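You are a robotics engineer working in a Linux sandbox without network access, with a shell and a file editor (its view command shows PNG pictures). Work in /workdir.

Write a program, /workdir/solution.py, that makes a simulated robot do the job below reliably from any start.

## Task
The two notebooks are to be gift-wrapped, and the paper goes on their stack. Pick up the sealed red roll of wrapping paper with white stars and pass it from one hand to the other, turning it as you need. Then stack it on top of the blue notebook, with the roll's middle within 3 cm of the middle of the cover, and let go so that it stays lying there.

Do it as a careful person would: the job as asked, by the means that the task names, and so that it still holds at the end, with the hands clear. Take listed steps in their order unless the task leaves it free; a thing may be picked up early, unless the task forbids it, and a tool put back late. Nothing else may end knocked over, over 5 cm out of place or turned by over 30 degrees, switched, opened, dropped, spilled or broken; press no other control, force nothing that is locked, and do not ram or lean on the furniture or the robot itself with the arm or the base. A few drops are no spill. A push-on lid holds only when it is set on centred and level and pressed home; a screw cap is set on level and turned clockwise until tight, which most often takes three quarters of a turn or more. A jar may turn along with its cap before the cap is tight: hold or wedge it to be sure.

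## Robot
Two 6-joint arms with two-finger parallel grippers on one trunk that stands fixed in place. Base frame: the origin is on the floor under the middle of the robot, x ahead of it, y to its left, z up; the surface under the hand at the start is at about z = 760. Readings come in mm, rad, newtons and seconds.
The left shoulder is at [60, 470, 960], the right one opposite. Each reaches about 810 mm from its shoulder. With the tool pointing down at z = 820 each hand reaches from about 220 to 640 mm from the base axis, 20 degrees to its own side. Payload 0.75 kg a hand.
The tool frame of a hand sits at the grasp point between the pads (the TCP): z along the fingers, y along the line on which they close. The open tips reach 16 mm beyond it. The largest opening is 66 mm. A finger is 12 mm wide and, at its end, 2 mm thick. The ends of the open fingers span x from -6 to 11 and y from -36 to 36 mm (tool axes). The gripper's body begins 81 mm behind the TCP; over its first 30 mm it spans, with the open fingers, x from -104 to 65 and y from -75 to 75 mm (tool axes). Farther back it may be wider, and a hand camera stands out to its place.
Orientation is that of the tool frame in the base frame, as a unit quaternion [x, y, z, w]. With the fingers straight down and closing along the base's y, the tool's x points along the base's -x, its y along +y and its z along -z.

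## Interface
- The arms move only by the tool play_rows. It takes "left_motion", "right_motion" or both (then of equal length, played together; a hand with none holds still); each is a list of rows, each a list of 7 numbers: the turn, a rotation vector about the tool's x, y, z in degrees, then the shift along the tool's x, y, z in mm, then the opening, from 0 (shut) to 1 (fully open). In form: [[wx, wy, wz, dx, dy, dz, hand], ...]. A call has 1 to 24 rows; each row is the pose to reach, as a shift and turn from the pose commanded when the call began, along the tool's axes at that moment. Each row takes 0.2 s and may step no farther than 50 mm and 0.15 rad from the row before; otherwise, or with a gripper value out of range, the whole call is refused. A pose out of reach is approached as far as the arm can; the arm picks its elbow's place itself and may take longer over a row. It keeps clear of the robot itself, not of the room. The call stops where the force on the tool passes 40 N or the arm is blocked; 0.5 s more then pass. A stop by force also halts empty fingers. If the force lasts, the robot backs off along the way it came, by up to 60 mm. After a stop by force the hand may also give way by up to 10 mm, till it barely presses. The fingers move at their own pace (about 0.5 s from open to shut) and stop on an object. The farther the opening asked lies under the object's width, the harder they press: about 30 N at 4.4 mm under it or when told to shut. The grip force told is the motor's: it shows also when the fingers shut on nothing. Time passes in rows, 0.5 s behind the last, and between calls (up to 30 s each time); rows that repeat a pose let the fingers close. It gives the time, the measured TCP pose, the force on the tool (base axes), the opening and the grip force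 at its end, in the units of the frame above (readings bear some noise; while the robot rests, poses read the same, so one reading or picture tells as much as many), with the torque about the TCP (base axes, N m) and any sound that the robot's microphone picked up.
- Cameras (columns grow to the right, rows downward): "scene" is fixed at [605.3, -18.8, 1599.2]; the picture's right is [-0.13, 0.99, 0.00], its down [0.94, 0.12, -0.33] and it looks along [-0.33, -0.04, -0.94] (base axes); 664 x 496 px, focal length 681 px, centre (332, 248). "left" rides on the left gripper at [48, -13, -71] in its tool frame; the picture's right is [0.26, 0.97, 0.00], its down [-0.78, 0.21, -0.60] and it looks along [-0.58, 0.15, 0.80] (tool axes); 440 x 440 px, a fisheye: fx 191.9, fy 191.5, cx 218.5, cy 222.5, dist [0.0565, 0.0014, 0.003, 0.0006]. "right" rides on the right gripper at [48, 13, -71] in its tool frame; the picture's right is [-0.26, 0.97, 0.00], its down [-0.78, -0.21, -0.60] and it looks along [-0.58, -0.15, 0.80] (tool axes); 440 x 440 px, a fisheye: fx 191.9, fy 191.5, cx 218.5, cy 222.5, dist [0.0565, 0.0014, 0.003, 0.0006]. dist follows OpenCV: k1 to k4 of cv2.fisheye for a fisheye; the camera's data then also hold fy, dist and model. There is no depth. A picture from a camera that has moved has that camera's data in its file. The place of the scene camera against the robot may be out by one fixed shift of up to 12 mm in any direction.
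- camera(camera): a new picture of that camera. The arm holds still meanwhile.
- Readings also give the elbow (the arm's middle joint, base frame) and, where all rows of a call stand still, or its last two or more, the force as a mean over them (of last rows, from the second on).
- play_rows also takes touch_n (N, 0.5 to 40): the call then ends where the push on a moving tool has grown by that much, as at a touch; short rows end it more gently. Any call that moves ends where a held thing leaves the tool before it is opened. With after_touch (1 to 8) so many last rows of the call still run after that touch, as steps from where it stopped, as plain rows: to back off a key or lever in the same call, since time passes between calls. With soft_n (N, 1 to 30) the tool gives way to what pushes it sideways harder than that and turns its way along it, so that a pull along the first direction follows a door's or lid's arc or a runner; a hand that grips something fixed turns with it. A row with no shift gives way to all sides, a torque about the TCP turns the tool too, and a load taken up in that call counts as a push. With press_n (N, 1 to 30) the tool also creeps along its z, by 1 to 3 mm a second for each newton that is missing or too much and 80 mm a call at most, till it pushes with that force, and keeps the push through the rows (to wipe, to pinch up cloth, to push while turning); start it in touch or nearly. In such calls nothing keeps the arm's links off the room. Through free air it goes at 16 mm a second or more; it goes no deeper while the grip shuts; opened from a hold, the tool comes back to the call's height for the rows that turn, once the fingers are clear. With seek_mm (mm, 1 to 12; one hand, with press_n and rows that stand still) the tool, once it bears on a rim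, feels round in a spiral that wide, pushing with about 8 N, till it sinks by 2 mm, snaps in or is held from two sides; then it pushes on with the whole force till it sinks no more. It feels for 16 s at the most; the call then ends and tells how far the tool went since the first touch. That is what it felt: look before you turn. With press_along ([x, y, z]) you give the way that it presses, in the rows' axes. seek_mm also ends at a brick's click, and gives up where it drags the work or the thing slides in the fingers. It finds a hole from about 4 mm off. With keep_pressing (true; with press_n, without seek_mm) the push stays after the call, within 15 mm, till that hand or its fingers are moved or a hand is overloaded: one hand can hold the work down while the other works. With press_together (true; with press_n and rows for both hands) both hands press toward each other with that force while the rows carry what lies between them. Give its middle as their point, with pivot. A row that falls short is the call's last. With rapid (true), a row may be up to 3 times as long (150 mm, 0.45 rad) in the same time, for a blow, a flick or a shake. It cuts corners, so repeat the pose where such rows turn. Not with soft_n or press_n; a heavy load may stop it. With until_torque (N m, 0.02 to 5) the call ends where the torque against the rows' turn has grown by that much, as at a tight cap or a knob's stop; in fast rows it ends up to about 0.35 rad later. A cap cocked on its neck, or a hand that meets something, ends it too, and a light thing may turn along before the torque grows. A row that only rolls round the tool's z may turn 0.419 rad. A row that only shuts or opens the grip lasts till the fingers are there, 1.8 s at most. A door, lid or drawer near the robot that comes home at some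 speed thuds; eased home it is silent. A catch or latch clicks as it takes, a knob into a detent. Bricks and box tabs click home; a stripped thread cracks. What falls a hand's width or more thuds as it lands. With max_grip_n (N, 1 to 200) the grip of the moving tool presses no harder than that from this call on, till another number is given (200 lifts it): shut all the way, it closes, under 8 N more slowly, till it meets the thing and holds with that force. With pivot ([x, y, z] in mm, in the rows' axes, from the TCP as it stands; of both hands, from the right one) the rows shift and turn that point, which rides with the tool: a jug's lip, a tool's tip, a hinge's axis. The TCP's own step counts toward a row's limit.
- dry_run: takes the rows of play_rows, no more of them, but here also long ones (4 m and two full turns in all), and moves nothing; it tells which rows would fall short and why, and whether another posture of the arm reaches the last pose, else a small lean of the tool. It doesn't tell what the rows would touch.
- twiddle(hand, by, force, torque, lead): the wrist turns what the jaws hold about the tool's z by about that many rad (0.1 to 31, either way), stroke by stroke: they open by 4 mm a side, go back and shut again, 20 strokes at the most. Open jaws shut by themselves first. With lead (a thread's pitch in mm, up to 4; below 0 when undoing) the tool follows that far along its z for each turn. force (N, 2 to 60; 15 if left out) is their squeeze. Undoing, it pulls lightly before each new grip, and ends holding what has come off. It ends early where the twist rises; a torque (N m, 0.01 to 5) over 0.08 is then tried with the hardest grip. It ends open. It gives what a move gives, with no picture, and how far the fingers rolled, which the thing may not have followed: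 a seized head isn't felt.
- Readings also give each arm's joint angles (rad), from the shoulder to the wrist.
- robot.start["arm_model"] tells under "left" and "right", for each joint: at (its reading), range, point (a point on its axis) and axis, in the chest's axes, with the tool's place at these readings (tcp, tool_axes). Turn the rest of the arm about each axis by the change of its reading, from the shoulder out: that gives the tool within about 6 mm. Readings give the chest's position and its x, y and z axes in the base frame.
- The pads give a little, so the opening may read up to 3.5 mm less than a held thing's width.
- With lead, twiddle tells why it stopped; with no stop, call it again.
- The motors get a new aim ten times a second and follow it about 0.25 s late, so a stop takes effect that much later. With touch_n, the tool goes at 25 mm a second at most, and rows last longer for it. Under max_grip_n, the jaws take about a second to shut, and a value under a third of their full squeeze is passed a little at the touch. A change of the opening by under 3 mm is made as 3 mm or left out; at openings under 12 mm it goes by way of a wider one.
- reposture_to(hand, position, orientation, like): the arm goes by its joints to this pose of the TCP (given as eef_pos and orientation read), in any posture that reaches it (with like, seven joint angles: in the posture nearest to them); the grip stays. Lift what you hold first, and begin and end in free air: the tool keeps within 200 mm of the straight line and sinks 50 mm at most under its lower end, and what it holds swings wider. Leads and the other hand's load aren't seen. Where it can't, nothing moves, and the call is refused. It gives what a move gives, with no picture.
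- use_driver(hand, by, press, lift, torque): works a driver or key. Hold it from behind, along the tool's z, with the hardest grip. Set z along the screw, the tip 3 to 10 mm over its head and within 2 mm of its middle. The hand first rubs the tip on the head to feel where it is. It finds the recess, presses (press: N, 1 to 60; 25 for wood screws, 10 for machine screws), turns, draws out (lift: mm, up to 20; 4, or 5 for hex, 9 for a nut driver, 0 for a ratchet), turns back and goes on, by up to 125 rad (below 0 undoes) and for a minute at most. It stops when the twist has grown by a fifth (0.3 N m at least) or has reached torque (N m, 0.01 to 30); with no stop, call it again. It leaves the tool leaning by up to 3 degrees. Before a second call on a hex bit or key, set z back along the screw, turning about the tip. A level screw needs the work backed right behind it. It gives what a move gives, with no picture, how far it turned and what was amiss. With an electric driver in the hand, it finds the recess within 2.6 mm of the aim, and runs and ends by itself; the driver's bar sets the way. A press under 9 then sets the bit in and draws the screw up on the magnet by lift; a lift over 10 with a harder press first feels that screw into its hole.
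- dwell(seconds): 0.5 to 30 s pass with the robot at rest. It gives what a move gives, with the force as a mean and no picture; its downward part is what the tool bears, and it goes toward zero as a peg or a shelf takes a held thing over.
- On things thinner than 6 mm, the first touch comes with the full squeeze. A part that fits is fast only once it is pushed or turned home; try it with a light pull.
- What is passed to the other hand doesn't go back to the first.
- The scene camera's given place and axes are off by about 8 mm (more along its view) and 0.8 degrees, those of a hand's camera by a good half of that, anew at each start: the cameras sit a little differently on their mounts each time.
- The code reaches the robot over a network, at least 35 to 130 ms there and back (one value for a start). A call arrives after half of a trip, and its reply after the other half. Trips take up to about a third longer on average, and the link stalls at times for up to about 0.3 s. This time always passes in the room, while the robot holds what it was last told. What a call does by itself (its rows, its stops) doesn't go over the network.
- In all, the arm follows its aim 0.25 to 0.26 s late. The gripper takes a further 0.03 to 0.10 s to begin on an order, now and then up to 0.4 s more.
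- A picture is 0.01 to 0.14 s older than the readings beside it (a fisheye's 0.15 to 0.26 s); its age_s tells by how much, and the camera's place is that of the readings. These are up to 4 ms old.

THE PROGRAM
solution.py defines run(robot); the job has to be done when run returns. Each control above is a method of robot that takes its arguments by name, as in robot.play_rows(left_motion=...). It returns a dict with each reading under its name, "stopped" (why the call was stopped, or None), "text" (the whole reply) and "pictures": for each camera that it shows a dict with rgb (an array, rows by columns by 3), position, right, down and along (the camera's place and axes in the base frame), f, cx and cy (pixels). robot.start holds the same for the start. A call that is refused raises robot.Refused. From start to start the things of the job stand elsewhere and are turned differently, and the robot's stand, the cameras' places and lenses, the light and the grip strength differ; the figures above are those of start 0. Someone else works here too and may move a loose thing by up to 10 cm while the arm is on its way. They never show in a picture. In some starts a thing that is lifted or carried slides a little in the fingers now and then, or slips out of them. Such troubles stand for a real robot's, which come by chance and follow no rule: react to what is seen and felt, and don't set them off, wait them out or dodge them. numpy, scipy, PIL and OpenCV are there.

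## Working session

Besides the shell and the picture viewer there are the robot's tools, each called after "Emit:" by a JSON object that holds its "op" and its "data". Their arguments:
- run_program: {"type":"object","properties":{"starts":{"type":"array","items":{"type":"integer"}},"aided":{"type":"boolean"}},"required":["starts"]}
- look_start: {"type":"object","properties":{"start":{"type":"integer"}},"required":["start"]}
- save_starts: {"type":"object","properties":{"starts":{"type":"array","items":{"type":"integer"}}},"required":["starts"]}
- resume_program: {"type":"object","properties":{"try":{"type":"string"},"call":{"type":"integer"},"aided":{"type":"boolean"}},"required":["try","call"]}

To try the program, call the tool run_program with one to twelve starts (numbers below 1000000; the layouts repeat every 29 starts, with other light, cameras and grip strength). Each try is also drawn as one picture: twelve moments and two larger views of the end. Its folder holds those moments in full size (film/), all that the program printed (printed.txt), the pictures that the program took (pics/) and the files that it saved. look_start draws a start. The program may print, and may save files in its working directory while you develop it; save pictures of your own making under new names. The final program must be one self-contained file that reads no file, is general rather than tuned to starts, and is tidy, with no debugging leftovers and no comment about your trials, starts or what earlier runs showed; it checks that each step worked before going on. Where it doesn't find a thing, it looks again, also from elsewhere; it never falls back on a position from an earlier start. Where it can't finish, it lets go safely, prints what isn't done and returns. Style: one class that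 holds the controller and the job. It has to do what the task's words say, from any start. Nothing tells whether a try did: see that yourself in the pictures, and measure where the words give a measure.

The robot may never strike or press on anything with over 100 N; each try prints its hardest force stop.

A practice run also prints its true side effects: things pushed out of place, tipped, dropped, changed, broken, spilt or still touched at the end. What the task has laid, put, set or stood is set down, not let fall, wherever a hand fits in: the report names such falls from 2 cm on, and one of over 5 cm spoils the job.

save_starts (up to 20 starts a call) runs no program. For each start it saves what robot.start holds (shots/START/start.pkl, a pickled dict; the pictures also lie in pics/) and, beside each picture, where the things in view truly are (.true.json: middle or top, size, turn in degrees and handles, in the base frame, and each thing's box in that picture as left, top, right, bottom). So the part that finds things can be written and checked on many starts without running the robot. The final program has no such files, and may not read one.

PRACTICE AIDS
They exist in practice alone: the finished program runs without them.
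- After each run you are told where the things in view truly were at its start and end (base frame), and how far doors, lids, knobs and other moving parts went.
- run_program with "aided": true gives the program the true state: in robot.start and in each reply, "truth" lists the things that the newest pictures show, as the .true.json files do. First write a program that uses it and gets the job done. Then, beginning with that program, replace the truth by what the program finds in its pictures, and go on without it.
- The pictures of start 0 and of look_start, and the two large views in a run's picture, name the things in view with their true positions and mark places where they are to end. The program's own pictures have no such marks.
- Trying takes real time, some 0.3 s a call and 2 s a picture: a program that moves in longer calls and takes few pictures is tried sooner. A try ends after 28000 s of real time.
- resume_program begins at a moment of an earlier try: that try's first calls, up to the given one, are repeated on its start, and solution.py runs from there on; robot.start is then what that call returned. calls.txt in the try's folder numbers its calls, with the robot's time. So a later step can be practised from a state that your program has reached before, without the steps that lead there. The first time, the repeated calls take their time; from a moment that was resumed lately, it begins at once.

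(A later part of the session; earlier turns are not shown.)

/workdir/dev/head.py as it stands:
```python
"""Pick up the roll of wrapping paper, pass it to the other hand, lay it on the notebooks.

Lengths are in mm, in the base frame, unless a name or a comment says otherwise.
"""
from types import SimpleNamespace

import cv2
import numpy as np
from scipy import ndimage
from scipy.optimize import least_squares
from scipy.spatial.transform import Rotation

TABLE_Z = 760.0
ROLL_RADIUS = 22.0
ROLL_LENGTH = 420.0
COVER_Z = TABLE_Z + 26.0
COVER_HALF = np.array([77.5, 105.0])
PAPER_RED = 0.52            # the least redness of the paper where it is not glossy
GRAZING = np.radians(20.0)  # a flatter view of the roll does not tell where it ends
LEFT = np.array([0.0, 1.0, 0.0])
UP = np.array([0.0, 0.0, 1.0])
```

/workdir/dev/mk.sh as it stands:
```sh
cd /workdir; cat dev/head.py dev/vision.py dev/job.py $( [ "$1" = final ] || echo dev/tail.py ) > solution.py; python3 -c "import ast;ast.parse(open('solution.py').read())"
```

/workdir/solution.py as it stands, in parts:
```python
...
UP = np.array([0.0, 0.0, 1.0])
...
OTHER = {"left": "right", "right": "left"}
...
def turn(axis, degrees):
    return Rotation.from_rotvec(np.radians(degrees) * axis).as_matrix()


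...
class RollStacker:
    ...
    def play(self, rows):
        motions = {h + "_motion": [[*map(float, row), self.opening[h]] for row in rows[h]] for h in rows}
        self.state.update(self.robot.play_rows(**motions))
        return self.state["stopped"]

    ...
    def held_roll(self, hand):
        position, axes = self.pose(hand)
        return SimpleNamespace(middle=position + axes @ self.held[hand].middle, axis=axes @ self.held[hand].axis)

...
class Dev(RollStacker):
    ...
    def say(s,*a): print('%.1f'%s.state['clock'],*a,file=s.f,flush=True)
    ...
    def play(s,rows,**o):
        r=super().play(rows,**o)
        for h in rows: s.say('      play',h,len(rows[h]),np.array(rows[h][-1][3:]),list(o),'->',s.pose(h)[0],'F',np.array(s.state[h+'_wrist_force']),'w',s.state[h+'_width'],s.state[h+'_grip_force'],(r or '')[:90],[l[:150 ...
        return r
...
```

```bash
cd /workdir && cat dev/vision.py && cat dev/tail.py && cat dev/sum.py
```

```text
# ---------------------------------------------------------------- cameras

def unit(v):
    return v / np.linalg.norm(v, axis=-1, keepdims=True)


def camera_axes(pic):
    return np.array([pic["right"], pic["down"], pic["along"]], float)


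def lens_radius(pic, angle):
    """Distance from the picture's centre, in focal lengths, of a ray at this angle."""
    if pic.get("model") != "fisheye":
        return np.tan(np.minimum(angle, 1.5))
    return angle * (1 + sum(k * angle ** (2 * i + 2) for i, k in enumerate(pic["dist"])))


def rays(pic, pixels):
    """Unit rays through the given (column, row) pixels."""
    xy = (pixels - [pic["cx"], pic["cy"]]) / [pic["f"], pic.get("fy", pic["f"])]
    radius = np.maximum(np.linalg.norm(xy, axis=-1, keepdims=True), 1e-9)
    angles = np.linspace(0, 1.5, 3000)
    angle = np.interp(radius, lens_radius(pic, angles), angles)
    return unit(np.concatenate([xy / radius * np.sin(angle), np.cos(angle)], -1) @ camera_axes(pic))


def project(pic, points):
    """The (column, row) pixels at which the points show."""
    local = (points - pic["position"]) @ camera_axes(pic).T
    across = np.maximum(np.linalg.norm(local[..., :2], axis=-1, keepdims=True), 1e-9)
    xy = local[..., :2] / across * lens_radius(pic, np.arctan2(across, local[..., 2:]))
    return xy * [pic["f"], pic.get("fy", pic["f"])] + [pic["cx"], pic["cy"]]


def at_height(pic, directions, z):
    """Where rays from the camera meet the level plane at height z."""
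    eye = np.asarray(pic["position"], float)
    return eye + directions * (z - eye[2]) / np.minimum(directions[..., 2:], -1e-3)


def sample(image, pixels):
    """The picture's values at the pixels; zero outside of it."""
    where = [pixels[..., 1], pixels[..., 0]]
    if image.ndim == 2:
        return ndimage.map_coordinates(image.astype(np.float32), where, order=1)
    return np.stack([sample(image[..., c], pixels) for c in range(3)], -1)


# ---------------------------------------------------------------- finding things

def channels(rgb):
    return cv2.split(cv2.GaussianBlur(rgb.astype(np.float32), (0, 0), 0.8))


def redness(rgb):
    r, g, b = channels(rgb)
    return (r - np.maximum(g, b)) / (r + 25)


def paper_share(rgb):
    """The redness on a scale from 0, the pink table, to 1, the paper; gloss lies in between."""
    r, g, _ = channels(rgb)
    red = redness(rgb)
    pink = (red <= PAPER_RED) & (r > 90) & (r - g > 30)
    table = np.median(red[pink]) if pink.any() else 0.0
    return (red - table) / (np.median(red[red > PAPER_RED]) - table)


def blue_mask(rgb):
    r, g, b = channels(rgb)
    return ((b - r > 0.3 * (b + 50)) & (b - g > 0.15 * (b + 30))).astype(np.uint8)


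def is_background(colours):
    """True for what is too bright or too blue to be a part of the black robot."""
    return (colours.max(-1) > 85) | (colours[..., 2] - colours[..., 0] > 35)


def blobs(mask, thickness, least_area):
    """The thick patches of a mask, largest first."""
    disc = cv2.getStructuringElement(cv2.MORPH_ELLIPSE, (thickness, thickness))
    labels, count = ndimage.label(mask)
    core = np.bincount(labels[cv2.morphologyEx(mask, cv2.MORPH_OPEN, disc) > 0], minlength=count + 1)
    return [labels == k for k in np.argsort(-core) if k and core[k] >= least_area]


def outline(pic, mask):
    """Sub-pixel points on a patch's outline, their outward normals and the colours beyond."""
    mask = ndimage.binary_fill_holes(mask)
    rows, cols = np.nonzero(mask & ~ndimage.binary_erosion(mask))
    soft = cv2.GaussianBlur(mask.astype(np.float32), (0, 0), 2.5)
    normals = -unit(np.stack([g[rows, cols] for g in np.gradient(soft)[::-1]], -1) + 1e-9)
    points = np.stack([cols, rows], -1) + normals
    steps = np.arange(-4, 4.1, 0.5)
    profile = sample(pic["rgb"], points[:, None] + steps[:, None] * normals[:, None])
    inside, beyond = profile[:, :3].mean(1), profile[:, -3:].mean(1)
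    contrast = (inside - beyond)[:, None]
    share = ((profile - beyond[:, None]) * contrast).sum(-1) / ((contrast ** 2).sum(-1) + 1)
    share[profile[..., 1] > np.maximum(inside, beyond)[:, 1:2] + 40] = 0
    shift = np.clip(share, 0, 1).sum(1) * 0.5 - 4.25
    return points + shift[:, None] * normals, normals, beyond


def patch_rays(pic, mask):
    return rays(pic, np.argwhere(mask)[::11, ::-1].astype(float))


def straight_edge(directions, inward, weights, body, pixel):
    """The plane through the camera that holds most outline rays and leaves the body on one side.

    Returns its normal and which of the rays it holds.
    """
    if np.count_nonzero(weights) < 20:
        return UP, np.zeros(len(directions), bool)
    first, second = np.random.default_rng(0).choice(len(directions), (2, 600), p=weights / weights.sum())
    normals = unit(np.cross(directions[first], directions[second]) + 1e-12)
    normals *= np.sign((normals * inward[first]).sum(-1, keepdims=True))
    agree = (np.abs(normals @ directions.T) < pixel) & (normals @ inward.T > 0.95) & (weights > 0)
    cut_off = (normals @ body.T < -2 * pixel).mean(1)
    best = (agree @ weights * np.exp(-cut_off / 0.06)).argmax()
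    return normals[best], agree[best]


def roll_ends(pic, point, axis, radius):
    """How far the roll shows along its axis either way, and whether it is seen to end there."""
    toward = np.asarray(pic["position"], float) - point
    foot = toward @ axis
    reach = np.clip((np.linalg.norm(toward - foot * axis) - radius) / np.tan(GRAZING), 20.0, 700.0)
    toward = unit(toward - foot * axis)
    turns = np.radians(np.linspace(-52, 52, 9))[:, None]
    ring = radius * (np.cos(turns) * toward + np.sin(turns) * np.cross(axis, toward))
    along = foot + np.arange(-reach, reach)
    pixels = project(pic, point + along[:, None, None] * axis + ring)
    surely = (sample(redness(pic["rgb"]), pixels) > PAPER_RED).mean(1) > 0.3
    share = np.sort(sample(paper_share(pic["rgb"]), pixels), axis=1)[:, -3]
    shown = np.nonzero(ndimage.binary_propagation(ndimage.binary_opening(surely, np.ones(5)), mask=share > 0.45))[0]
    if len(shown) < 20:
        return None
    bright = is_background(sample(pic["rgb"], pixels))
    ends = []
    for index, way in ((shown[0], -1), (shown[-1], 1)):
        before, after = (np.clip(index + way * np.arange(*span), 0, len(along) - 1)
                         for span in ((-9, -3), (4, 16)))
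        sharp = share[before].mean() - share[after].mean() > 0.35 and share[after].mean() < 0.3
        ends.append((along[index], sharp and bright[after].mean() > 0.85))
    return ends


def share_on_roll(pic, mask, point, axis):
    """The share of a patch whose rays pass the roll's axis closely enough to meet it."""
    gaps = unit(np.cross(patch_rays(pic, mask), axis)) @ (point - pic["position"])
    return np.mean(np.abs(gaps) < 1.25 * ROLL_RADIUS)


def fit_roll(pic, mask, height, height_sd, slope_sd, radius):
    """Fits a cylinder to a red patch; returns a point on its axis and its direction, or None.

    Outline that borders on something dark may be a finger's, and counts for less.
    """
    eye = np.asarray(pic["position"], float)
    points, normals, beyond = outline(pic, mask)
    weights = np.where(is_background(beyond), 1.0, 0.4) * beyond.any(-1)
    directions = rays(pic, points)
    tangents = rays(pic, points + normals[:, ::-1] * [1, -1])
    inward = unit(np.cross(directions, tangents) + 1e-12)
    inward *= np.sign(((rays(pic, points - normals) - directions) * inward).sum(-1, keepdims=True))
    body, pixel = patch_rays(pic, mask), 1 / pic["f"]
    one, on_one = straight_edge(directions, inward, weights, body, pixel)
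    _, on_other = straight_edge(directions, inward, weights * (inward @ one < -0.6), body, pixel)
    if on_one.sum() < 25 or (on_other.sum() < 15 and height_sd > 10):
        return None
    on_edge = on_one | (on_other if on_other.sum() >= 15 else False)
    edge, side = directions[on_edge], np.where(on_one[on_edge], 1.0, -1.0)
    flat = unit(np.cross(one, UP))
    across = np.cross(UP, flat)
    seed = at_height(pic, unit(edge.mean(0)), min(height, eye[2] - 60))

    def cylinder(x):
        return seed + x[0] * across + x[1] * UP, unit(flat + x[2] * across + x[3] * UP)

    def edge_misfit(x):
        point, axis = cylinder(x)
        planes = unit(np.cross(edge, axis))
        planes *= np.sign(planes @ one)[:, None] * side[:, None]
        distance = np.linalg.norm(np.cross(point - eye, axis)) / np.linalg.norm(np.cross(edge, axis), axis=1)
        return (planes @ (point - eye) - radius) / distance / pixel

    def misfit(x):
        point, axis = cylinder(x)
        return np.append(edge_misfit(x) * 8 / np.sqrt(len(edge)),
                         [(point[2] - height) / height_sd, axis[2] / slope_sd])

    x = least_squares(misfit, np.zeros(4), x_scale=[10, 10, 0.05, 0.05]).x
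    good = np.sqrt(np.mean(edge_misfit(x) ** 2)) < 2.5 and share_on_roll(pic, mask, *cylinder(x)) > 0.85
    return cylinder(x) if good else None


def find_roll(pic, height, height_sd, slope_sd, radius=ROLL_RADIUS):
    """The roll in a picture, or None; its axis is expected at about this height and level.

    The result has the axis (pointing left), the middle, and `ends`: how many ends are seen.
    With none, `slack` tells how far the true middle may lie from this one along the axis.
    """
    patches = blobs((redness(pic["rgb"]) > PAPER_RED).astype(np.uint8), 9, 250)
    for patch in patches[:3]:
        fit = fit_roll(pic, patch, height, height_sd, slope_sd, radius)
        if fit is None:
            continue
        whole = patch.copy()
        for piece in patches:
            if share_on_roll(pic, piece, *fit) > 0.9:
                whole |= piece
        point, axis = fit_roll(pic, whole, height, height_sd, slope_sd, radius) or fit
        axis = axis if axis[1] >= 0 else -axis
        ends = roll_ends(pic, point, axis, radius)
        if ends is None:
            continue
        (low, low_seen), (high, high_seen) = ends
        slack = (ROLL_LENGTH - (high - low)) / 2
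        if slack < -0.08 * ROLL_LENGTH or (low_seen and high_seen and slack > 0.08 * ROLL_LENGTH):
            continue
        middle = (low + high) / 2 + slack * (int(low_seen) - int(high_seen))
        seen = int(low_seen) + int(high_seen)
        return SimpleNamespace(middle=point + middle * axis, axis=axis, ends=seen,
                               slack=0.0 if seen else max(slack, 0.0))
    return None


def find_cover(pic):
    """The blue cover in a picture (its middle and the direction of its long side), or None."""
    patches = blobs(blue_mask(pic["rgb"]), 7, 150)
    spots = [at_height(pic, patch_rays(pic, p), COVER_Z)[:, :2] for p in patches]
    for core in spots[:3]:
        near = [k for k, s in enumerate(spots)
                if np.linalg.norm(s.mean(0) - core.mean(0)) < 2 * COVER_HALF[1]]
        points, normals, beyond = outline(pic, np.any([patches[k] for k in near], 0))
        r, g, b = beyond.T
        table = (r > 70) & (r > 1.15 * g) & (b > 0.45 * r)
        edge = at_height(pic, rays(pic, points[table]), COVER_Z)[:, :2]
        inner = np.vstack([spots[k] for k in near])
        if len(edge) < 60:
            continue

        def outside(x, where):
            c, s = np.cos(x[2]), np.sin(x[2])
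            local = (where - x[:2]) @ np.array([[c, -s], [s, c]])
            return local, np.abs(local) - COVER_HALF

        def misfit(x):
            return np.append(outside(x, edge)[1].max(1), np.maximum(outside(x, inner[::4])[1].max(1) - 3, 0))

        centre, _, degrees = cv2.minAreaRect(inner.astype(np.float32))
        best = min((least_squares(misfit, [*centre, np.radians(degrees + turn)], loss="soft_l1",
                                  f_scale=2, x_scale=[10, 10, 0.1]) for turn in (0, 90)), key=lambda f: f.cost)
        gaps = np.abs(outside(best.x, edge)[1])
        if (gaps < 6).sum(0).min() < 20 or np.mean(gaps.min(1) < 8) < 0.75:
            continue
        long_side = np.array([-np.sin(best.x[2]), np.cos(best.x[2]), 0.0])
        return SimpleNamespace(middle=np.append(best.x[:2], COVER_Z),
                               axis=long_side if long_side[1] >= 0 else -long_side)
    return None


import pickle, sys, io
np.set_printoptions(precision=1, suppress=True, linewidth=200)
def _ang(a): return np.array([np.degrees(np.arctan2(-a[0],a[1])),np.degrees(np.arcsin(a[2]))])
class Dev(RollStacker):
    def __init__(s, robot):
        super().__init__(robot); s.f=open('dev.txt','w'); s.log=[]; s.T=robot.start.get('truth',[])
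    def say(s,*a): print('%.1f'%s.state['clock'],*a,file=s.f,flush=True)
    def tr(s):
        for t in s.T:
            if 'roll' in t['name']: return 'T%s y%d t%s'%(np.array(t['centre']).astype(int),t['yaw'],t['tilt'])
        return ''
    def picture(s,c):
        r=s.robot.camera(camera=c); s.T=r.get('truth',[])
        s.log.append(dict(cam=c,pic=r['pictures'][c],truth=s.T,state={k:v for k,v in s.state.items() if k not in('pictures','text','arm_model')},radius=s.radius,fn=[sys._getframe(i).f_code.co_name for i in (1,2,3)]))
        return r['pictures'][c]
    def trace(s,hand,back,roll,*e): s.say('  take',hand,back,'err',np.array(e),'roll',roll.middle,_ang(roll.axis),roll.ends,s.tr())
    def play(s,rows,**o):
        r=super().play(rows,**o)
        for h in rows: s.say('      play',h,len(rows[h]),np.array(rows[h][-1][3:]),list(o),'->',s.pose(h)[0],'F',np.array(s.state[h+'_wrist_force']),'w',s.state[h+'_width'],s.state[h+'_grip_force'],(r or '')[:90],[l[:150] for l in s.state['text'].splitlines() if 'short' in l or 'sound' in l or 'heard' in l] or '')
        return r
    def step_to(s,goals,step,**o):
        r=super().step_to(goals,step,**o)
        for h,g in goals.items(): s.say('        miss',h,s.pose(h)[0]-g[0],'%.1f'%degrees_between(s.pose(h)[1],g[1]))
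        return r
    def look_at_held(s,h,pic=None):
        try: super().look_at_held(h,pic)
        finally: s.say_held(h)
    def say_held(s,h):
        H=s.held[h]; r=s.held_roll(h)
        foot=H.middle-(H.middle@H.axis)*H.axis
        s.say('  held',h,'off %.1f'%(H.middle@H.axis),'foot',foot,'lean %.1f'%np.degrees(np.arcsin(abs(H.axis[2]))),'w',s.state[h+'_width'],s.state[h+'_grip_force'],'d%.1f'%(2*s.radius),'roll',r.middle,_ang(r.axis),s.tr())
    def measure_from_scene(s,h,z):
        r=super().measure_from_scene(h,z); s.say('  scene cover',s.cover.middle,'shift',s.scene_shift,'off %.1f'%r,s.tr(),[t['centre'] for t in s.T if t['name']=='notebook'][:1]); return r
    def survey(s):
        r=super().survey(); s.say('survey roll',r.middle,_ang(r.axis),r.ends,'cover',s.cover.middle,s.tr(),[t['centre'] for t in s.T if t['name']=='notebook']); return r
    def table_grip(s,*a):
        r=super().table_grip(*a)
        if r['tip']: s.say('grip',a[0],r)
        return r
    def recover(s):
        s.say('RECOVER',sys.exc_info()[1]); super().recover()
def run(robot):
    d=Dev(robot)
    try: d.run()
    finally: pickle.dump(d.log,open('log.pkl','wb'))
import sys,re,glob
for d in sorted(glob.glob('runs/%s_*'%sys.argv[1]),key=lambda x:int(x.split('start')[1])):
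    L=open(d+'/dev.txt').read().splitlines()
    H=[l for l in L if ' held ' in l]
    out=[]; prev=None
    for l in H:
        m=re.search(r'^(\S+) +held (\w)\w+ off (\S+) foot \[(.*?)\] lean (\S+) w (\S+) (\S+)',l)
        f=[float(v) for v in m[4].split()]; cur=(m[2],f[2],float(m[5]))
        if prev is None or cur[0]!=prev[0] or abs(cur[1]-prev[1])>3 or abs(cur[2]-prev[2])>2:
            out.append('%s:%s o%.0f y%.0f z%.0f l%.0f w%.0f F%.0f'%(m[1],m[2],float(m[3]),f[1],f[2],float(m[5]),float(m[6]),float(m[7]))); prev=cur
    print(d.split('/')[1],'takes',sum(' take ' in l for l in L),[re.search(r"tip': (\d+)",l)[1] for l in L if 'grip' in l and 'tip' in l],' | '.join(out))
    for l in L:
        if 'RECOVER' in l or 'stopped' in l or 'short' in l or 'sound' in l: print('     ',re.sub(r' +',' ',l)[:230])
    S=[l for l in L if 'survey' in l]; Tk=[l for l in L if ' take ' in l]
    g=lambda l:[int(v) for v in re.search(r'T\[(.*?)\]',l)[1].split()] if 'T[' in l else None
    if S and Tk and g(S[0]):
        first=[l for l in Tk if float(l.split()[0])<float(H[0].split()[0])] if H else Tk
        m=max([max(abs(a-b) for a,b in zip(g(S[0]),g(l))) for l in first if g(l)] or [0])
        if m>5: print('      ROLL MOVED',m)
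    print('      end:',S[-1].split()[0],'scene',[re.search(r'off (\S+)',l)[1] for l in L if 'scene cover' in l and ' off ' in l])
```

```bash
cd /workdir && python3 dev/sum.py 014; ls runs | tail -20; cat runs/014_*start67*/printed.txt
```

```text
014_start9 takes 11 ['24', '18', '24', '18', '18'] 20.6:r o37 y-3 z4 l25 w37 F32 | 39.0:l o-50 y3 z0 l24 w35 F33 | 48.4:l o-49 y3 z-2 l28 w36 F33 | 49.7:l o-49 y3 z-2 l30 w36 F33
      end: 82.0 scene ['156.1', '16.5', '3.1', '4.8']
014_start67 takes 14 ['24', '24', '24'] 19.0:r o35 y-2 z8 l25 w37 F31 | 46.3:r o37 y-3 z2 l25 w36 F31 | 61.4:l o-37 y-5 z3 l25 w32 F32
      26.9 RECOVER the roll had to be drawn to where it can be gripped well
      end: 100.1 scene ['149.8', '4.9', '3.3']
014_start96 takes 14 ['24', '24', '24'] 19.2:r o39 y-1 z6 l25 w37 F32 | 47.8:r o36 y-2 z3 l25 w37 F32 | 64.6:l o-39 y-2 z2 l24 w36 F33
      27.7 RECOVER the roll had to be drawn to where it can be gripped well
      end: 100.4 scene ['154.2', '3.4', '7.4']
014_start98 takes 9 ['12', '12', '12'] 17.6:l o-36 y-1 z4 l25 w37 F31 | 33.3:r o40 y-5 z-0 l24 w37 F33
      end: 66.4 scene ['149.9', '1.0', '1.8']
014_start125 takes 11 ['24', '18', '24', '18', '18'] 22.3:r o36 y0 z5 l25 w38 F32 | 38.8:l o-41 y-3 z2 l25 w36 F33
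      end: 75.9 scene ['151.7', '9.8', '0.9', '9.1']
014_start154 takes 10 ['18', '18', '18'] 19.2:r o37 y1 z6 l25 w38 F32 | 36.4:l o-46 y-1 z2 l24 w35 F33
      end: 80.7 scene ['155.5', '1.7', '2.3']
012_start38
012_start40
012_start42
012_start7
013_start58
013_start60
013_start61
013_start63
013_start65
013_start67
013_start69
013_start71
013_start72
013_start74
014_start125
014_start154
014_start67
014_start9
014_start96
014_start98
Looking again: the roll had to be drawn to where it can be gripped well.
Done: the roll lies on the notebook, 1 mm from the cover's middle.
```

```bash
cd /workdir && cat > dev/fault.py <<'EOF'


FAULTS=__FAULTS__
class Faulty(Dev):
    def __init__(s, robot):
        super().__init__(robot)
        seed=int(round(sum(s.state['left_eef_pos'])*10+sum(s.state['right_eef_pos'])*70))
        s.rng=np.random.default_rng(seed); s.fault=FAULTS[s.rng.integers(len(FAULTS))]
        print('FAULT',s.fault); s.say('FAULT',s.fault)
    def fire(s,name):
        if s.fault==name:
            s.fault=None; s.say('FIRE',name); return True
    def drop(s,h):
        s.opening[h]=1.0; s.play({h:np.zeros((2,6))}); s.opening[h]=0.0; s.play({h:np.zeros((3,6))})
    def survey(s):
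        r=super().survey()
        if s.fire('roll'):
            a=s.rng.uniform(0,2*np.pi); d=100*np.array([np.cos(a),np.sin(a),0])
            if r.middle[0]+d[0]<205: d[0]=-d[0]
            r.middle=r.middle+d; r.axis=turn(UP,s.rng.uniform(-15,15))@r.axis; print('offset',d)
        if s.fire('cover'):
            a=s.rng.uniform(0,2*np.pi); d=100*np.array([np.cos(a),np.sin(a),0]); s.cover.middle=s.cover.middle+d; print('offset',d)
        return r
    def carry(s,hand,place,heading):
        if not s.passed and s.fire('drop_giver'):
            s.drop(hand)
        elif s.passed and s.fire('drop_taker'):
            s.drop(hand)
        elif s.passed and s.fire('drop_way'):
            here=s.held_roll(hand).middle; k=s.rng.uniform(0.25,0.7); print('share',k)
            super().carry(hand,here+k*(place-here),heading); s.drop(hand)
        elif s.passed and s.fire('drop_over'):
            super().carry(hand,place+[s.rng.uniform(-30,30),s.rng.uniform(-30,30),0],heading); s.drop(hand)
        super().carry(hand,place,heading)
    def passing_grip(s,taker,roll):
        if s.fire('drop_pass'): s.drop(OTHER[taker])
        return super().passing_grip(taker,roll)
def run(robot):
    d=Faulty(robot)
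    try: d.run()
    finally: pickle.dump(d.log,open('log.pkl','wb'))
EOF
cat > dev/mkf.sh <<'EOF'
cd /workdir; sh dev/mk.sh; sed "s/__FAULTS__/$1/" dev/fault.py >> solution.py; python3 -c "import ast;ast.parse(open('solution.py').read())"
EOF
sh dev/mkf.sh "['drop_giver','drop_taker','drop_way','drop_way','drop_pass','drop_over']"; tail -42 solution.py | head -5; python3 -c "print([(n,n%29) for n in range(1015,1027)])"
```

```text
    finally: pickle.dump(d.log,open('log.pkl','wb'))


FAULTS=['drop_giver','drop_taker','drop_way','drop_way','drop_pass','drop_over']
class Faulty(Dev):
[(1015, 0), (1016, 1), (1017, 2), (1018, 3), (1019, 4), (1020, 5), (1021, 6), (1022, 7), (1023, 8), (1024, 9), (1025, 10), (1026, 11)]
```

Emit:
{"op": "run_program", "data": {"starts": [1015,1016,1017,1018,1019,1020,1021,1022], "aided": true}}

```text
start 1015: the program ran to its end; ended at 99 s after 81 calls; force stops 0; side effects: none; picture: runs/015_start1015/film.png
truly, at the start (base frame, mm): sealed wrapping paper roll middle [301.0, -141.0, 782.0], turned -90.0 degrees; notebook middle [461.0, -20.0, 779.0], turned 0.0 degrees; notebook middle [461.0, -20.0, 766.0], turned 0.0 degrees; bonbon charm middle [564.0, -210.0, 763.0], turned -117.0 degrees
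truly, at the end (base frame, mm): sealed wrapping paper roll middle [464.0, -21.0, 808.0], turned -90.0 degrees; notebook middle [461.0, -20.0, 779.0], turned 0.0 degrees; bonbon charm middle [564.0, -210.0, 763.0], turned -117.0 degrees; striped card middle [675.0, -396.0, 760.0], its own corners [[525.0, -286.0, 760.0], [523.0, -500.0, 760.0], [820.0, -504.0, 760.0], [822.0, -289.0, 760.0]], 100% lying open; notebook middle [461.0, -20.0, 766.0], turned 0.0 degrees
FAULT drop_giver
Looking again: the roll is not in the left hand.
Done: the roll lies on the notebook, 3 mm from the cover's middle.

start 1016: the program ran to its end; ended at 112 s after 99 calls; force stops 0; side effects: none; picture: runs/015_start1016/film.png
truly, at the start (base frame, mm): sealed wrapping paper roll middle [249.0, 47.0, 782.0], turned -90.0 degrees; notebook middle [450.0, 114.0, 779.0], turned 0.0 degrees; notebook middle [450.0, 114.0, 766.0], turned 0.0 degrees; bonbon charm middle [554.0, -75.0, 763.0], turned -117.0 degrees; punch ram middle [710.0, 220.0, 793.0], slid to -0.0 (shut 0.0, open 10.0); punch lever middle [724.0, 220.0, 809.0], turned to -0.0 degrees (shut 0.0, open 12.0); circle punch middle [731.0, 220.0, 782.0], turned -90.0 degrees
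truly, at the end (base frame, mm): sealed wrapping paper roll middle [458.0, 121.0, 808.0], turned -86.0 degrees; notebook middle [450.0, 114.0, 779.0], turned 0.0 degrees; notebook middle [450.0, 114.0, 766.0], turned 0.0 degrees; striped card middle [625.0, -445.0, 760.0], its own corners [[475.0, -336.0, 760.0], [473.0, -550.0, 760.0], [770.0, -554.0, 760.0], [772.0, -339.0, 760.0]], 100% lying open; ruler middle [664.0, -455.0, 761.0], turned -91.0 degrees; bonbon charm middle [554.0, -75.0, 763.0], turned -117.0 degrees; graphite pencil middle [707.0, -413.0, 764.0], turned 106.0 degrees
truly, parts that move: punch ram slides from 0 (shut) to 10 (open) mm: -0 at the start, -0 to -0 on the way, -0 at the end; punch lever turns from 0 (shut) to 12 (open) degrees: -0 at the start, -0 to -0 on the way, -0 at the end
FAULT drop_over
Looking again: the roll is not in the left hand.
Done: the roll lies on the notebook, 10 mm from the cover's middle.

start 1017: the program ran to its end; ended at 99 s after 83 calls; force stops 0; side effects: none; picture: runs/015_start1017/film.png
truly, at the start (base frame, mm): sealed wrapping paper roll middle [328.0, 40.0, 782.0], turned -90.0 degrees; notebook middle [500.0, 148.0, 779.0], turned 0.0 degrees; notebook middle [500.0, 148.0, 766.0], turned 0.0 degrees; bonbon charm middle [604.0, -42.0, 763.0], turned -117.0 degrees
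truly, at the end (base frame, mm): sealed wrapping paper roll middle [501.0, 150.0, 808.0], turned -85.0 degrees; notebook middle [500.0, 148.0, 779.0], turned 0.0 degrees; notebook middle [500.0, 148.0, 766.0], turned 0.0 degrees; striped card middle [675.0, -395.0, 760.0], its own corners [[525.0, -286.0, 760.0], [523.0, -500.0, 760.0], [820.0, -504.0, 760.0], [822.0, -289.0, 760.0]], 100% lying open; ruler middle [714.0, -405.0, 761.0], turned -91.0 degrees
FAULT drop_giver
Looking again: the roll is not in the right hand.
Done: the roll lies on the notebook, 6 mm from the cover's middle.

start 1018: the program ran to its end; ended at 611 s after 664 calls; force stops 0; side effects: none; picture: runs/015_start1018/film.png
truly, at the start (base frame, mm): sealed wrapping paper roll middle [247.0, 8.0, 782.0], turned -90.0 degrees; notebook middle [450.0, 136.0, 779.0], turned 0.0 degrees; bonbon charm middle [554.0, -54.0, 763.0], turned -117.0 degrees; notebook middle [450.0, 136.0, 766.0], turned 0.0 degrees; punch ram middle [710.0, 320.0, 793.0], slid to -0.0 (shut 0.0, open 10.0); punch lever middle [724.0, 320.0, 809.0], turned to -0.0 degrees (shut 0.0, open 12.0); circle punch middle [731.0, 320.0, 782.0], turned -90.0 degrees; paper strip middle [720.0, 250.0, 760.0], its own corners [[648.0, 286.0, 760.0], [643.0, 227.0, 760.0], [792.0, 213.0, 760.0], [797.0, 273.0, 760.0]], 100% lying open; striped card middle [625.0, -346.0, 760.0], its own corners [[475.0, -236.0, 760.0], [473.0, -450.0, 760.0], [770.0, -454.0, 760.0], [772.0, -239.0, 760.0]], 100% lying open
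truly, at the end (base frame, mm): sealed wrapping paper roll middle [297.0, 6.0, 782.0], turned -90.0 degrees; notebook middle [450.0, 136.0, 779.0], turned 0.0 degrees; notebook middle [450.0, 136.0, 766.0], turned 0.0 degrees; striped card middle [625.0, -346.0, 760.0], its own corners [[475.0, -236.0, 760.0], [473.0, -450.0, 760.0], [770.0, -454.0, 760.0], [772.0, -239.0, 760.0]], 100% lying open; creasing pen middle [560.0, -624.0, 765.0], turned 6.0 degrees; ruler middle [664.0, -355.0, 761.0], turned -91.0 degrees; punch ram middle [710.0, 320.0, 793.0], slid to -0.0 (shut 0.0, open 10.0); paper burnisher middle [551.0, -685.0, 763.0], turned -4.0 degrees; punch lever middle [724.0, 320.0, 809.0], turned to -0.0 degrees (shut 0.0, open 12.0); bonbon charm middle [554.0, -54.0, 763.0], turned -117.0 degrees
truly, parts that move: punch ram slides from 0 (shut) to 10 (open) mm: -0 at the start, -0 to -0 on the way, -0 at the end; punch lever turns from 0 (shut) to 12 (open) degrees: -0 at the start, -0 to -0 on the way, -0 at the end
FAULT drop_giver
Looking again: the roll is not in the right hand.
Looking again: the right hand did not get lined up with the roll.
Looking again: the right hand did not get lined up with the roll.
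Looking again: the right hand did not get lined up with the roll.
Looking again: the right hand did not get lined up with the roll.
Looking again: the right hand did not get lined up with the roll.
Looking again: the right hand did not get lined up with the roll.
Looking again: the right hand did not get lined up with the roll.
Looking again: the right hand did not get lined up with the roll.
Looking again: the right hand did not get lined up with the roll.
Not done: the roll has not been passed to the other hand and has not been laid on the middle of the notebook.

start 1019: the program ran to its end; ended at 101 s after 85 calls; force stops 0; side effects: none; picture: runs/015_start1019/film.png
truly, at the start (base frame, mm): sealed wrapping paper roll middle [315.0, -114.0, 782.0], turned -90.0 degrees; notebook middle [443.0, -20.0, 779.0], turned 0.0 degrees; notebook middle [443.0, -20.0, 766.0], turned 0.0 degrees; bonbon charm middle [547.0, -210.0, 763.0], turned -117.0 degrees; punch ram middle [760.0, 270.0, 793.0], slid to -0.0 (shut 0.0, open 10.0); punch lever middle [774.0, 270.0, 809.0], turned to -0.0 degrees (shut 0.0, open 12.0); paper strip middle [770.0, 200.0, 760.0], its own corners [[698.0, 236.0, 760.0], [693.0, 177.0, 760.0], [842.0, 163.0, 760.0], [847.0, 223.0, 760.0]], 100% lying open
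truly, at the end (base frame, mm): sealed wrapping paper roll middle [444.0, -25.0, 808.0], turned -88.0 degrees; notebook middle [443.0, -20.0, 779.0], turned 0.0 degrees; bonbon charm middle [547.0, -210.0, 763.0], turned -117.0 degrees; striped card middle [675.0, -396.0, 760.0], its own corners [[525.0, -286.0, 760.0], [523.0, -500.0, 760.0], [820.0, -504.0, 760.0], [822.0, -289.0, 760.0]], 100% lying open; notebook middle [443.0, -20.0, 766.0], turned 0.0 degrees
truly, parts that move: punch ram slides from 0 (shut) to 10 (open) mm: -0 at the start, -0 to -0 on the way, -0 at the end; punch lever turns from 0 (shut) to 12 (open) degrees: -0 at the start, -0 to -0 on the way, -0 at the end
FAULT drop_giver
Looking again: the roll is not in the left hand.
Done: the roll lies on the notebook, 6 mm from the cover's middle.

start 1020: the program ran to its end; ended at 101 s after 93 calls; force stops 0; side effects: none; picture: runs/015_start1020/film.png
truly, at the start (base frame, mm): sealed wrapping paper roll middle [235.0, 46.0, 782.0], turned -90.0 degrees; notebook middle [372.0, 30.0, 779.0], turned 0.0 degrees; notebook middle [372.0, 30.0, 766.0], turned 0.0 degrees; bonbon charm middle [476.0, -160.0, 763.0], turned -117.0 degrees; punch ram middle [710.0, 320.0, 793.0], slid to -0.0 (shut 0.0, open 10.0); punch lever middle [724.0, 320.0, 809.0], turned to -0.0 degrees (shut 0.0, open 12.0); paper strip middle [720.0, 250.0, 760.0], its own corners [[648.0, 286.0, 760.0], [643.0, 227.0, 760.0], [792.0, 214.0, 760.0], [797.0, 273.0, 760.0]], 100% lying open; circle punch middle [731.0, 320.0, 782.0], turned -90.0 degrees
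truly, at the end (base frame, mm): sealed wrapping paper roll middle [372.0, 28.0, 808.0], turned -88.0 degrees; notebook middle [372.0, 30.0, 779.0], turned 0.0 degrees; bonbon charm middle [476.0, -160.0, 763.0], turned -117.0 degrees; striped card middle [625.0, -345.0, 760.0], its own corners [[475.0, -236.0, 760.0], [473.0, -450.0, 760.0], [770.0, -454.0, 760.0], [772.0, -239.0, 760.0]], 100% lying open; notebook middle [372.0, 30.0, 766.0], turned 0.0 degrees; creasing pen middle [560.0, -624.0, 765.0], turned 6.0 degrees; ruler middle [664.0, -355.0, 761.0], turned -91.0 degrees; paper burnisher middle [552.0, -685.0, 763.0], turned -4.0 degrees
truly, parts that move: punch ram slides from 0 (shut) to 10 (open) mm: -0 at the start, -0 to -0 on the way, -0 at the end; punch lever turns from 0 (shut) to 12 (open) degrees: -0 at the start, -0 to -0 on the way, -0 at the end
FAULT drop_way
share 0.6833777568062191
Looking again: the roll is not in the left hand.
Done: the roll lies on the notebook, 2 mm from the cover's middle.

start 1021: the program ran to its end; ended at 102 s after 84 calls; force stops 0; side effects: none; picture: runs/015_start1021/film.png
truly, at the start (base frame, mm): sealed wrapping paper roll middle [249.0, -37.0, 782.0], turned -90.0 degrees; notebook middle [450.0, 71.0, 779.0], turned 0.0 degrees; notebook middle [450.0, 71.0, 766.0], turned 0.0 degrees; bonbon charm middle [554.0, -118.0, 763.0], turned -117.0 degrees; punch ram middle [710.0, 220.0, 793.0], slid to -0.0 (shut 0.0, open 10.0); punch lever middle [724.0, 220.0, 809.0], turned to -0.0 degrees (shut 0.0, open 12.0); circle punch middle [731.0, 220.0, 782.0], turned -90.0 degrees; paper strip middle [720.0, 150.0, 760.0], its own corners [[648.0, 186.0, 760.0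], [643.0, 127.0, 760.0], [792.0, 113.0, 760.0], [797.0, 173.0, 760.0]], 100% lying open
truly, at the end (base frame, mm): sealed wrapping paper roll middle [454.0, 73.0, 808.0], turned -91.0 degrees; notebook middle [450.0, 71.0, 779.0], turned 0.0 degrees; striped card middle [625.0, -446.0, 760.0], its own corners [[475.0, -336.0, 760.0], [473.0, -550.0, 760.0], [770.0, -554.0, 760.0], [772.0, -339.0, 760.0]], 100% lying open; notebook middle [450.0, 71.0, 766.0], turned 0.0 degrees; bonbon charm middle [554.0, -118.0, 763.0], turned -117.0 degrees; ruler middle [664.0, -455.0, 761.0], turned -91.0 degrees; graphite pencil middle [707.0, -413.0, 764.0], turned 106.0 degrees
truly, parts that move: punch ram slides from 0 (shut) to 10 (open) mm: -0 at the start, -0 to -0 on the way, -0 at the end; punch lever turns from 0 (shut) to 12 (open) degrees: -0 at the start, -0 to -0 on the way, -0 at the end
FAULT drop_giver
Looking again: the roll is not in the right hand.
Done: the roll lies on the notebook, 3 mm from the cover's middle.

start 1022: the program ran to its end; ended at 137 s after 122 calls; force stops 0; side effects: none; picture: runs/015_start1022/film.png
truly, at the start (base frame, mm): sealed wrapping paper roll middle [306.0, 103.0, 782.0], turned -90.0 degrees; notebook middle [450.0, 57.0, 779.0], turned 0.0 degrees; notebook middle [450.0, 57.0, 766.0], turned 0.0 degrees; bonbon charm middle [554.0, -133.0, 763.0], turned -117.0 degrees; punch ram middle [710.0, 220.0, 793.0], slid to -0.0 (shut 0.0, open 10.0); punch lever middle [724.0, 220.0, 809.0], turned to -0.0 degrees (shut 0.0, open 12.0); circle punch middle [731.0, 220.0, 782.0], turned -90.0 degrees; paper strip middle [720.0, 150.0, 760.0], its own corners [[648.0, 186.0,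 760.0], [643.0, 127.0, 760.0], [792.0, 114.0, 760.0], [797.0, 173.0, 760.0]], 100% lying open
truly, at the end (base frame, mm): sealed wrapping paper roll middle [456.0, 57.0, 808.0], turned -88.0 degrees; notebook middle [453.0, 58.0, 779.0], turned 1.0 degrees; striped card middle [625.0, -445.0, 760.0], its own corners [[475.0, -336.0, 760.0], [473.0, -550.0, 760.0], [770.0, -554.0, 760.0], [772.0, -339.0, 760.0]], 100% lying open; bonbon charm middle [554.0, -133.0, 763.0], turned -117.0 degrees; notebook middle [452.0, 58.0, 766.0], turned 1.0 degrees; ruler middle [664.0, -455.0, 761.0], turned -91.0 degrees; graphite pencil middle [707.0, -413.0, 764.0], turned 106.0 degrees
truly, parts that move: punch ram slides from 0 (shut) to 10 (open) mm: -0 at the start, -0 to -0 on the way, -0 at the end; punch lever turns from 0 (shut) to 12 (open) degrees: -0 at the start, -0 to -0 on the way, -0 at the end
FAULT drop_way
share 0.27629473563546036
Looking again: the roll is not in the left hand.
Looking again: the roll had to be drawn to where it can be gripped well.
Done: the roll lies on the notebook, 3 mm from the cover's middle.
```

```bash
cd /workdir && grep -v "play\|miss" runs/015_start1018/dev.txt | sed -n 1,45p | cut -c1-200; python3 dev/sum.py 015 | cut -c1-260 | grep -v "lined up"
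```

```text
0.0 FAULT drop_giver
4.0 survey roll [240.1   3.3 782.3] [-0. -0.] 2 cover [449.1 132.1 786. ] T[247   8 782] y-90 t0 [[450.0, 136.0, 779.0], [450.0, 136.0, 766.0]]
7.2   take right 110.0 err [ -13.5   -6.  -104.5    7.6] roll [259.6  13.6 787.2] [-7.2  1.8] 1 T[247   8 782] y-90 t0
8.7   take right 55.0 err [  2.4  -0.3 -54.8   0.8] roll [261.2  12.8 788. ] [-7.8  2.3] 1 T[247   8 782] y-90 t0
10.7   take right 26.0 err [  0.6  -1.1 -26.2   0.4] roll [262.4  11.9 787.6] [-7.6  1.9] 1 T[247   8 782] y-90 t0
12.6   take right 0.0 err [-0.6 -0.6 -0.1  0.5] roll [262.6  11.9 786.8] [-7.7  1.6] 0 T[247   8 782] y-90 t0
14.5   held right off 36.7 foot [-1.3  3.   2.8] lean 25.4 w 36.9 31.0 d37.9 roll [264.7  11.6 786.5] [-7.4  1.7] T[249   9 782] y-90 t2
16.7   held right off 36.7 foot [-1.2  2.7  2.7] lean 24.7 w 36.6 31.4 d37.9 roll [262.1  10.2 837.3] [-7.1  2. ] T[249   6 832] y-90 t2
16.7 FIRE drop_giver
20.9   held right off 36.7 foot [-1.2  2.7  2.7] lean 24.7 w 0.0 24.9 d37.9 roll [262.7  -1.7 837.7] [-0.6  1.8] T[249   6 832] y-90 t2
20.9 RECOVER the roll is not in the right hand
30.3 survey roll [291.1   0.9 782.3] [-0.1  0. ] 2 cover [449.2 132.1 786. ] T[297   6 782] y-90 t120 [[450.0, 136.0, 779.0], [450.0, 136.0, 766.0]]
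33.4   take right 110.0 err [ -20.    -4.6 -104.7    8. ] roll [311.2  13.1 788.8] [-7.3  1.9] 1 T[297   6 782] y-90 t120
34.9   take right 55.0 err [  3.6   1.6 -54.8   0.4] roll [310.3  11.3 787.9] [-7.6  2.1] 1 T[297   6 782] y-90 t120
37.0   take right 26.0 err [  0.2  -0.6 -26.1   0.2] roll [311.7  10.1 787.9] [-7.7  1.9] 1 T[297   6 782] y-90 t120
38.9   take right 0.0 err [-47.2  -0.6 -22.9   0.4] roll [319.3  63.  789.1] [-7.8  1.8] 1 T[297   6 782] y-90 t120
45.0   take right 110.0 err [ 44.3  11.  -88.2   1.2] roll [302.2  15.5 787.4] [-7.1  2.2] 1 T[297   6 782] y-90 t120
46.6   take right 110.0 err [   3.4   -6.4 -108.4    0.5] roll [307.3  11.1 788.4] [-7.3  2. ] 1 T[297   6 782] y-90 t120
48.2   take right 55.0 err [  0.1  -2.1 -54.2   0.4] roll [310.6  10.3 787.7] [-7.6  2. ] 1 T[297   6 782] y-90 t120
50.1   take right 26.0 err [ -1.3  -0.5 -25.8   0.3] roll [311.9  10.2 788.1] [-7.7  1.9] 1 T[297   6 782] y-90 t120
52.0   take right 0.0 err [-46.5   0.2 -22.7   0.5] roll [318.8  63.1 789.2] [-7.7  1.8] 1 T[297   6 782] y-90 t120
58.0   take right 110.0 err [ 45.   11.2 -88.3   1. ] roll [301.7  14.8 786.9] [-6.9  2.2] 1 T[297   6 782] y-90 t120
59.6   take right 110.0 err [   1.5   -6.6 -108.7    0.5] roll [307.9  11.7 788.6] [-7.3  2.1] 1 T[297   6 782] y-90 t120
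61.1   take right 55.0 err [  0.9  -2.  -54.    0.2] roll [310.6  10.4 787.7] [-7.6  2. ] 1 T[297   6 782] y-90 t120
63.1   take right 26.0 err [  0.2  -1.6 -26.3   0.2] roll [311.8  10.6 787.8] [-7.6  1.9] 1 T[297   6 782] y-90 t120
65.1   take right 0.0 err [-46.9   0.7 -22.2   0.6] roll [319.5  62.4 789. ] [-7.8  1.7] 1 T[297   6 782] y-90 t120
71.2   take right 110.0 err [ 44.1  10.9 -87.9   1.3] roll [302.   14.5 787.3] [-6.9  2.2] 1 T[297   6 782] y-90 t120
72.8   take right 110.0 err [   1.8   -6.1 -108.7    0.5] roll [307.9  12.  788.7] [-7.3  2. ] 1 T[297   6 782] y-90 t120
74.3   take right 55.0 err [  0.   -1.9 -54.6   0.8] roll [311.2  11.  787.4] [-8.   1.9] 1 T[297   6 782] y-90 t120
76.3   take right 26.0 err [  0.9   0.1 -25.5   0.7] roll [311.6  10.1 788. ] [-7.6  1.9] 1 T[297   6 782] y-90 t120
78.2   take right 0.0 err [-48.2  -1.5 -22.8   0.4] roll [319.6  62.6 789.4] [-7.8  1.8] 1 T[297   6 782] y-90 t120
84.4   take right 110.0 err [ 43.4  11.3 -88.1   1.4] roll [302.   14.8 787.2] [-6.9  2.2] 1 T[297   6 782] y-90 t120
86.0 RECOVER the right hand did not get lined up with the roll
94.8 survey roll [291.1   0.8 782.3] [-0.1  0. ] 2 cover [449.1 132.1 786. ] T[297   6 782] y-90 t120 [[450.0, 136.0, 779.0], [450.0, 136.0, 766.0]]
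97.9   take right 110.0 err [ -11.1   -8.9 -111.1    7.5] roll [310.2  12.5 788.4] [-7.4  1.9] 1 T[297   6 782] y-90 t120
99.4   take right 55.0 err [  1.3   0.9 -55.1   0.6] roll [310.8  11.4 788. ] [-7.6  2. ] 1 T[297   6 782] y-90 t120
101.4   take right 26.0 err [  1.2  -0.  -25.4   0.2] roll [311.5  10.4 788.1] [-7.7  1.9] 1 T[297   6 782] y-90 t120
103.3   take right 0.0 err [-47.2   0.1 -23.6   0.5] roll [319.3  63.1 789.3] [-7.7  1.8] 1 T[297   6 782] y-90 t120
109.5   take right 110.0 err [ 45.3  11.2 -89.6   1.3] roll [301.4  15.  787. ] [-6.9  2.2] 1 T[297   6 782] y-90 t120
111.0   take right 110.0 err [   1.7   -6.3 -108.2    1. ] roll [308.   12.  788.5] [-7.3  2. ] 1 T[297   6 782] y-90 t120
112.6   take right 55.0 err [  1.3  -2.7 -53.5   0.1] roll [310.8  10.4 787.9] [-7.6  2. ] 1 T[297   6 782] y-90 t120
114.5   take right 26.0 err [ -1.2  -0.1 -26.8   0.1] roll [311.8  10.9 788.1] [-7.7  1.9] 1 T[297   6 782] y-90 t120
116.5   take right 0.0 err [-47.   -0.3 -22.5   0.3] roll [319.2  63.1 789.3] [-7.7  1.8] 1 T[297   6 782] y-90 t120
122.7   take right 110.0 err [ 44.6  11.2 -89.7   1.4] roll [301.2  16.1 787.2] [-6.9  2.2] 1 T[297   6 782] y-90 t120
124.2   take right 110.0 err [   4.4   -6.2 -107.8    0.4] roll [307.5  11.1 788.4] [-7.3  2. ] 1 T[297   6 782] y-90 t120
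015_start1015 takes 12 [] 16.9:l o-36 y1 z2 l25 w37 F23 | 67.2:r o39 y2 z3 l25 w36 F23
      26.1 RECOVER the roll is not in the left hand
      end: 98.9 scene ['119.8', '3.0', '2.2']
015_start1016 takes 14 [] 18.6:r o37 y-3 z2 l26 w37 F30 | 34.5:l o-38 y1 z1 l25 w35 F33
      56.0 RECOVER the roll is not in the left hand
      end: 111.6 scene ['242.8', '70.6', '4.2', '7.9']
015_start1017 takes 12 [] 15.3:r o36 y3 z3 l25 w38 F20 | 60.3:l o-37 y1 z2 l25 w37 F21
      23.7 RECOVER the roll is not in the right hand
      end: 98.6 scene ['221.8', '3.3', '1.3']
015_start1018 takes 184 [] 14.5:r o37 y3 z3 l25 w37 F31
      20.9 RECOVER the roll is not in the right hand
      end: 610.6 scene []
015_start1019 takes 12 [] 18.1:l o-36 y-1 z3 l25 w37 F28 | 66.2:r o37 y-2 z2 l25 w36 F30
      26.9 RECOVER the roll is not in the left hand
      end: 100.5 scene ['128.6', '1.6', '2.9']
015_start1020 takes 13 [] 15.0:r o37 y7 z6 l26 w37 F28 | 30.5:l o-51 y-0 z2 l25 w36 F30
      48.1 RECOVER the roll is not in the left hand
      end: 100.8 scene ['123.7', '43.9', '1.6', '1.5']
015_start1021 takes 12 [] 15.2:r o36 y-1 z4 l26 w37 F23 | 58.3:l o-44 y4 z2 l25 w36 F24
      22.1 RECOVER the roll is not in the right hand
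      end: 102.1 scene ['209.0', '1.9', '3.3']
015_start1022 takes 20 [] 15.7:r o36 y0 z3 l26 w37 F22 | 35.3:l o-48 y-5 z3 l25 w37 F22 | 48.2:l o-55 y-5 z0 l25 w38 F23 | 77.1:l o97 y-4 z3 l25 w38 F22
      53.6 RECOVER the roll is not in the left hand
      85.4 RECOVER the roll had to be drawn to where it can be gripped well
      end: 137.1 scene ['151.9', '131.6', '7.5', '1.1', '4.6']
```

```bash
cd /workdir && cat dev/t4.py; python3 dev/ov.py runs/015_start1018 | head -16; python3 dev/t4.py 015_1018:4 015_1018:10 015_1018:11
```

```text
exec(open('dev/ov.py').read().split("if __name__")[0])
ims=[]
for a in sys.argv[1:]:
    d,i=a.split(':'); i=int(i)
    e=pickle.load(open('runs/'+d.replace('_','_start')+'/log.pkl','rb'))[i]
    im=overlay(e,a)
    if e['cam']=='scene':
        c=np.argwhere(redness(e['pic']['rgb'])>PAPER_RED).mean(0).astype(int); y=np.clip(c[0]-220,0,56); x=np.clip(c[1]-150,0,364); im=im[y:y+440,x:x+300]
    else: im=im[:,70:370]
    ims.append(im)
n=5
while len(ims)%n: ims.append(ims[0]*0)
cv2.imwrite('pics/a.png',np.vstack([np.hstack(ims[k:k+n]) for k in range(0,len(ims),n)])[:,:,::-1])
0 scene 4.0 ['survey', 'survey', 'survey']
1 right 7.2 ['look_from_hand', 'approach', 'take']
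2 right 8.7 ['look_from_hand', 'approach', 'take']
3 right 10.7 ['look_from_hand', 'approach', 'take']
4 right 12.6 ['look_from_hand', 'approach', 'take']
5 right 14.5 ['measure_squeeze', 'take', 'pick_up']
6 right 16.7 ['look_from_hand', 'look_at_held', 'look_at_held']
7 scene 30.3 ['survey', 'survey', 'survey']
8 right 33.4 ['look_from_hand', 'approach', 'take']
9 right 34.9 ['look_from_hand', 'approach', 'take']
10 right 37.0 ['look_from_hand', 'approach', 'take']
11 right 38.9 ['look_from_hand', 'approach', 'take']
12 right 45.0 ['look_from_hand', 'approach', 'take']
13 right 46.6 ['look_from_hand', 'approach', 'take']
14 right 48.2 ['look_from_hand', 'approach', 'take']
15 right 50.1 ['look_from_hand', 'approach', 'take']Exception ignored on flushing sys.stdout:
BrokenPipeError: [Errno 32] Broken pipe
```

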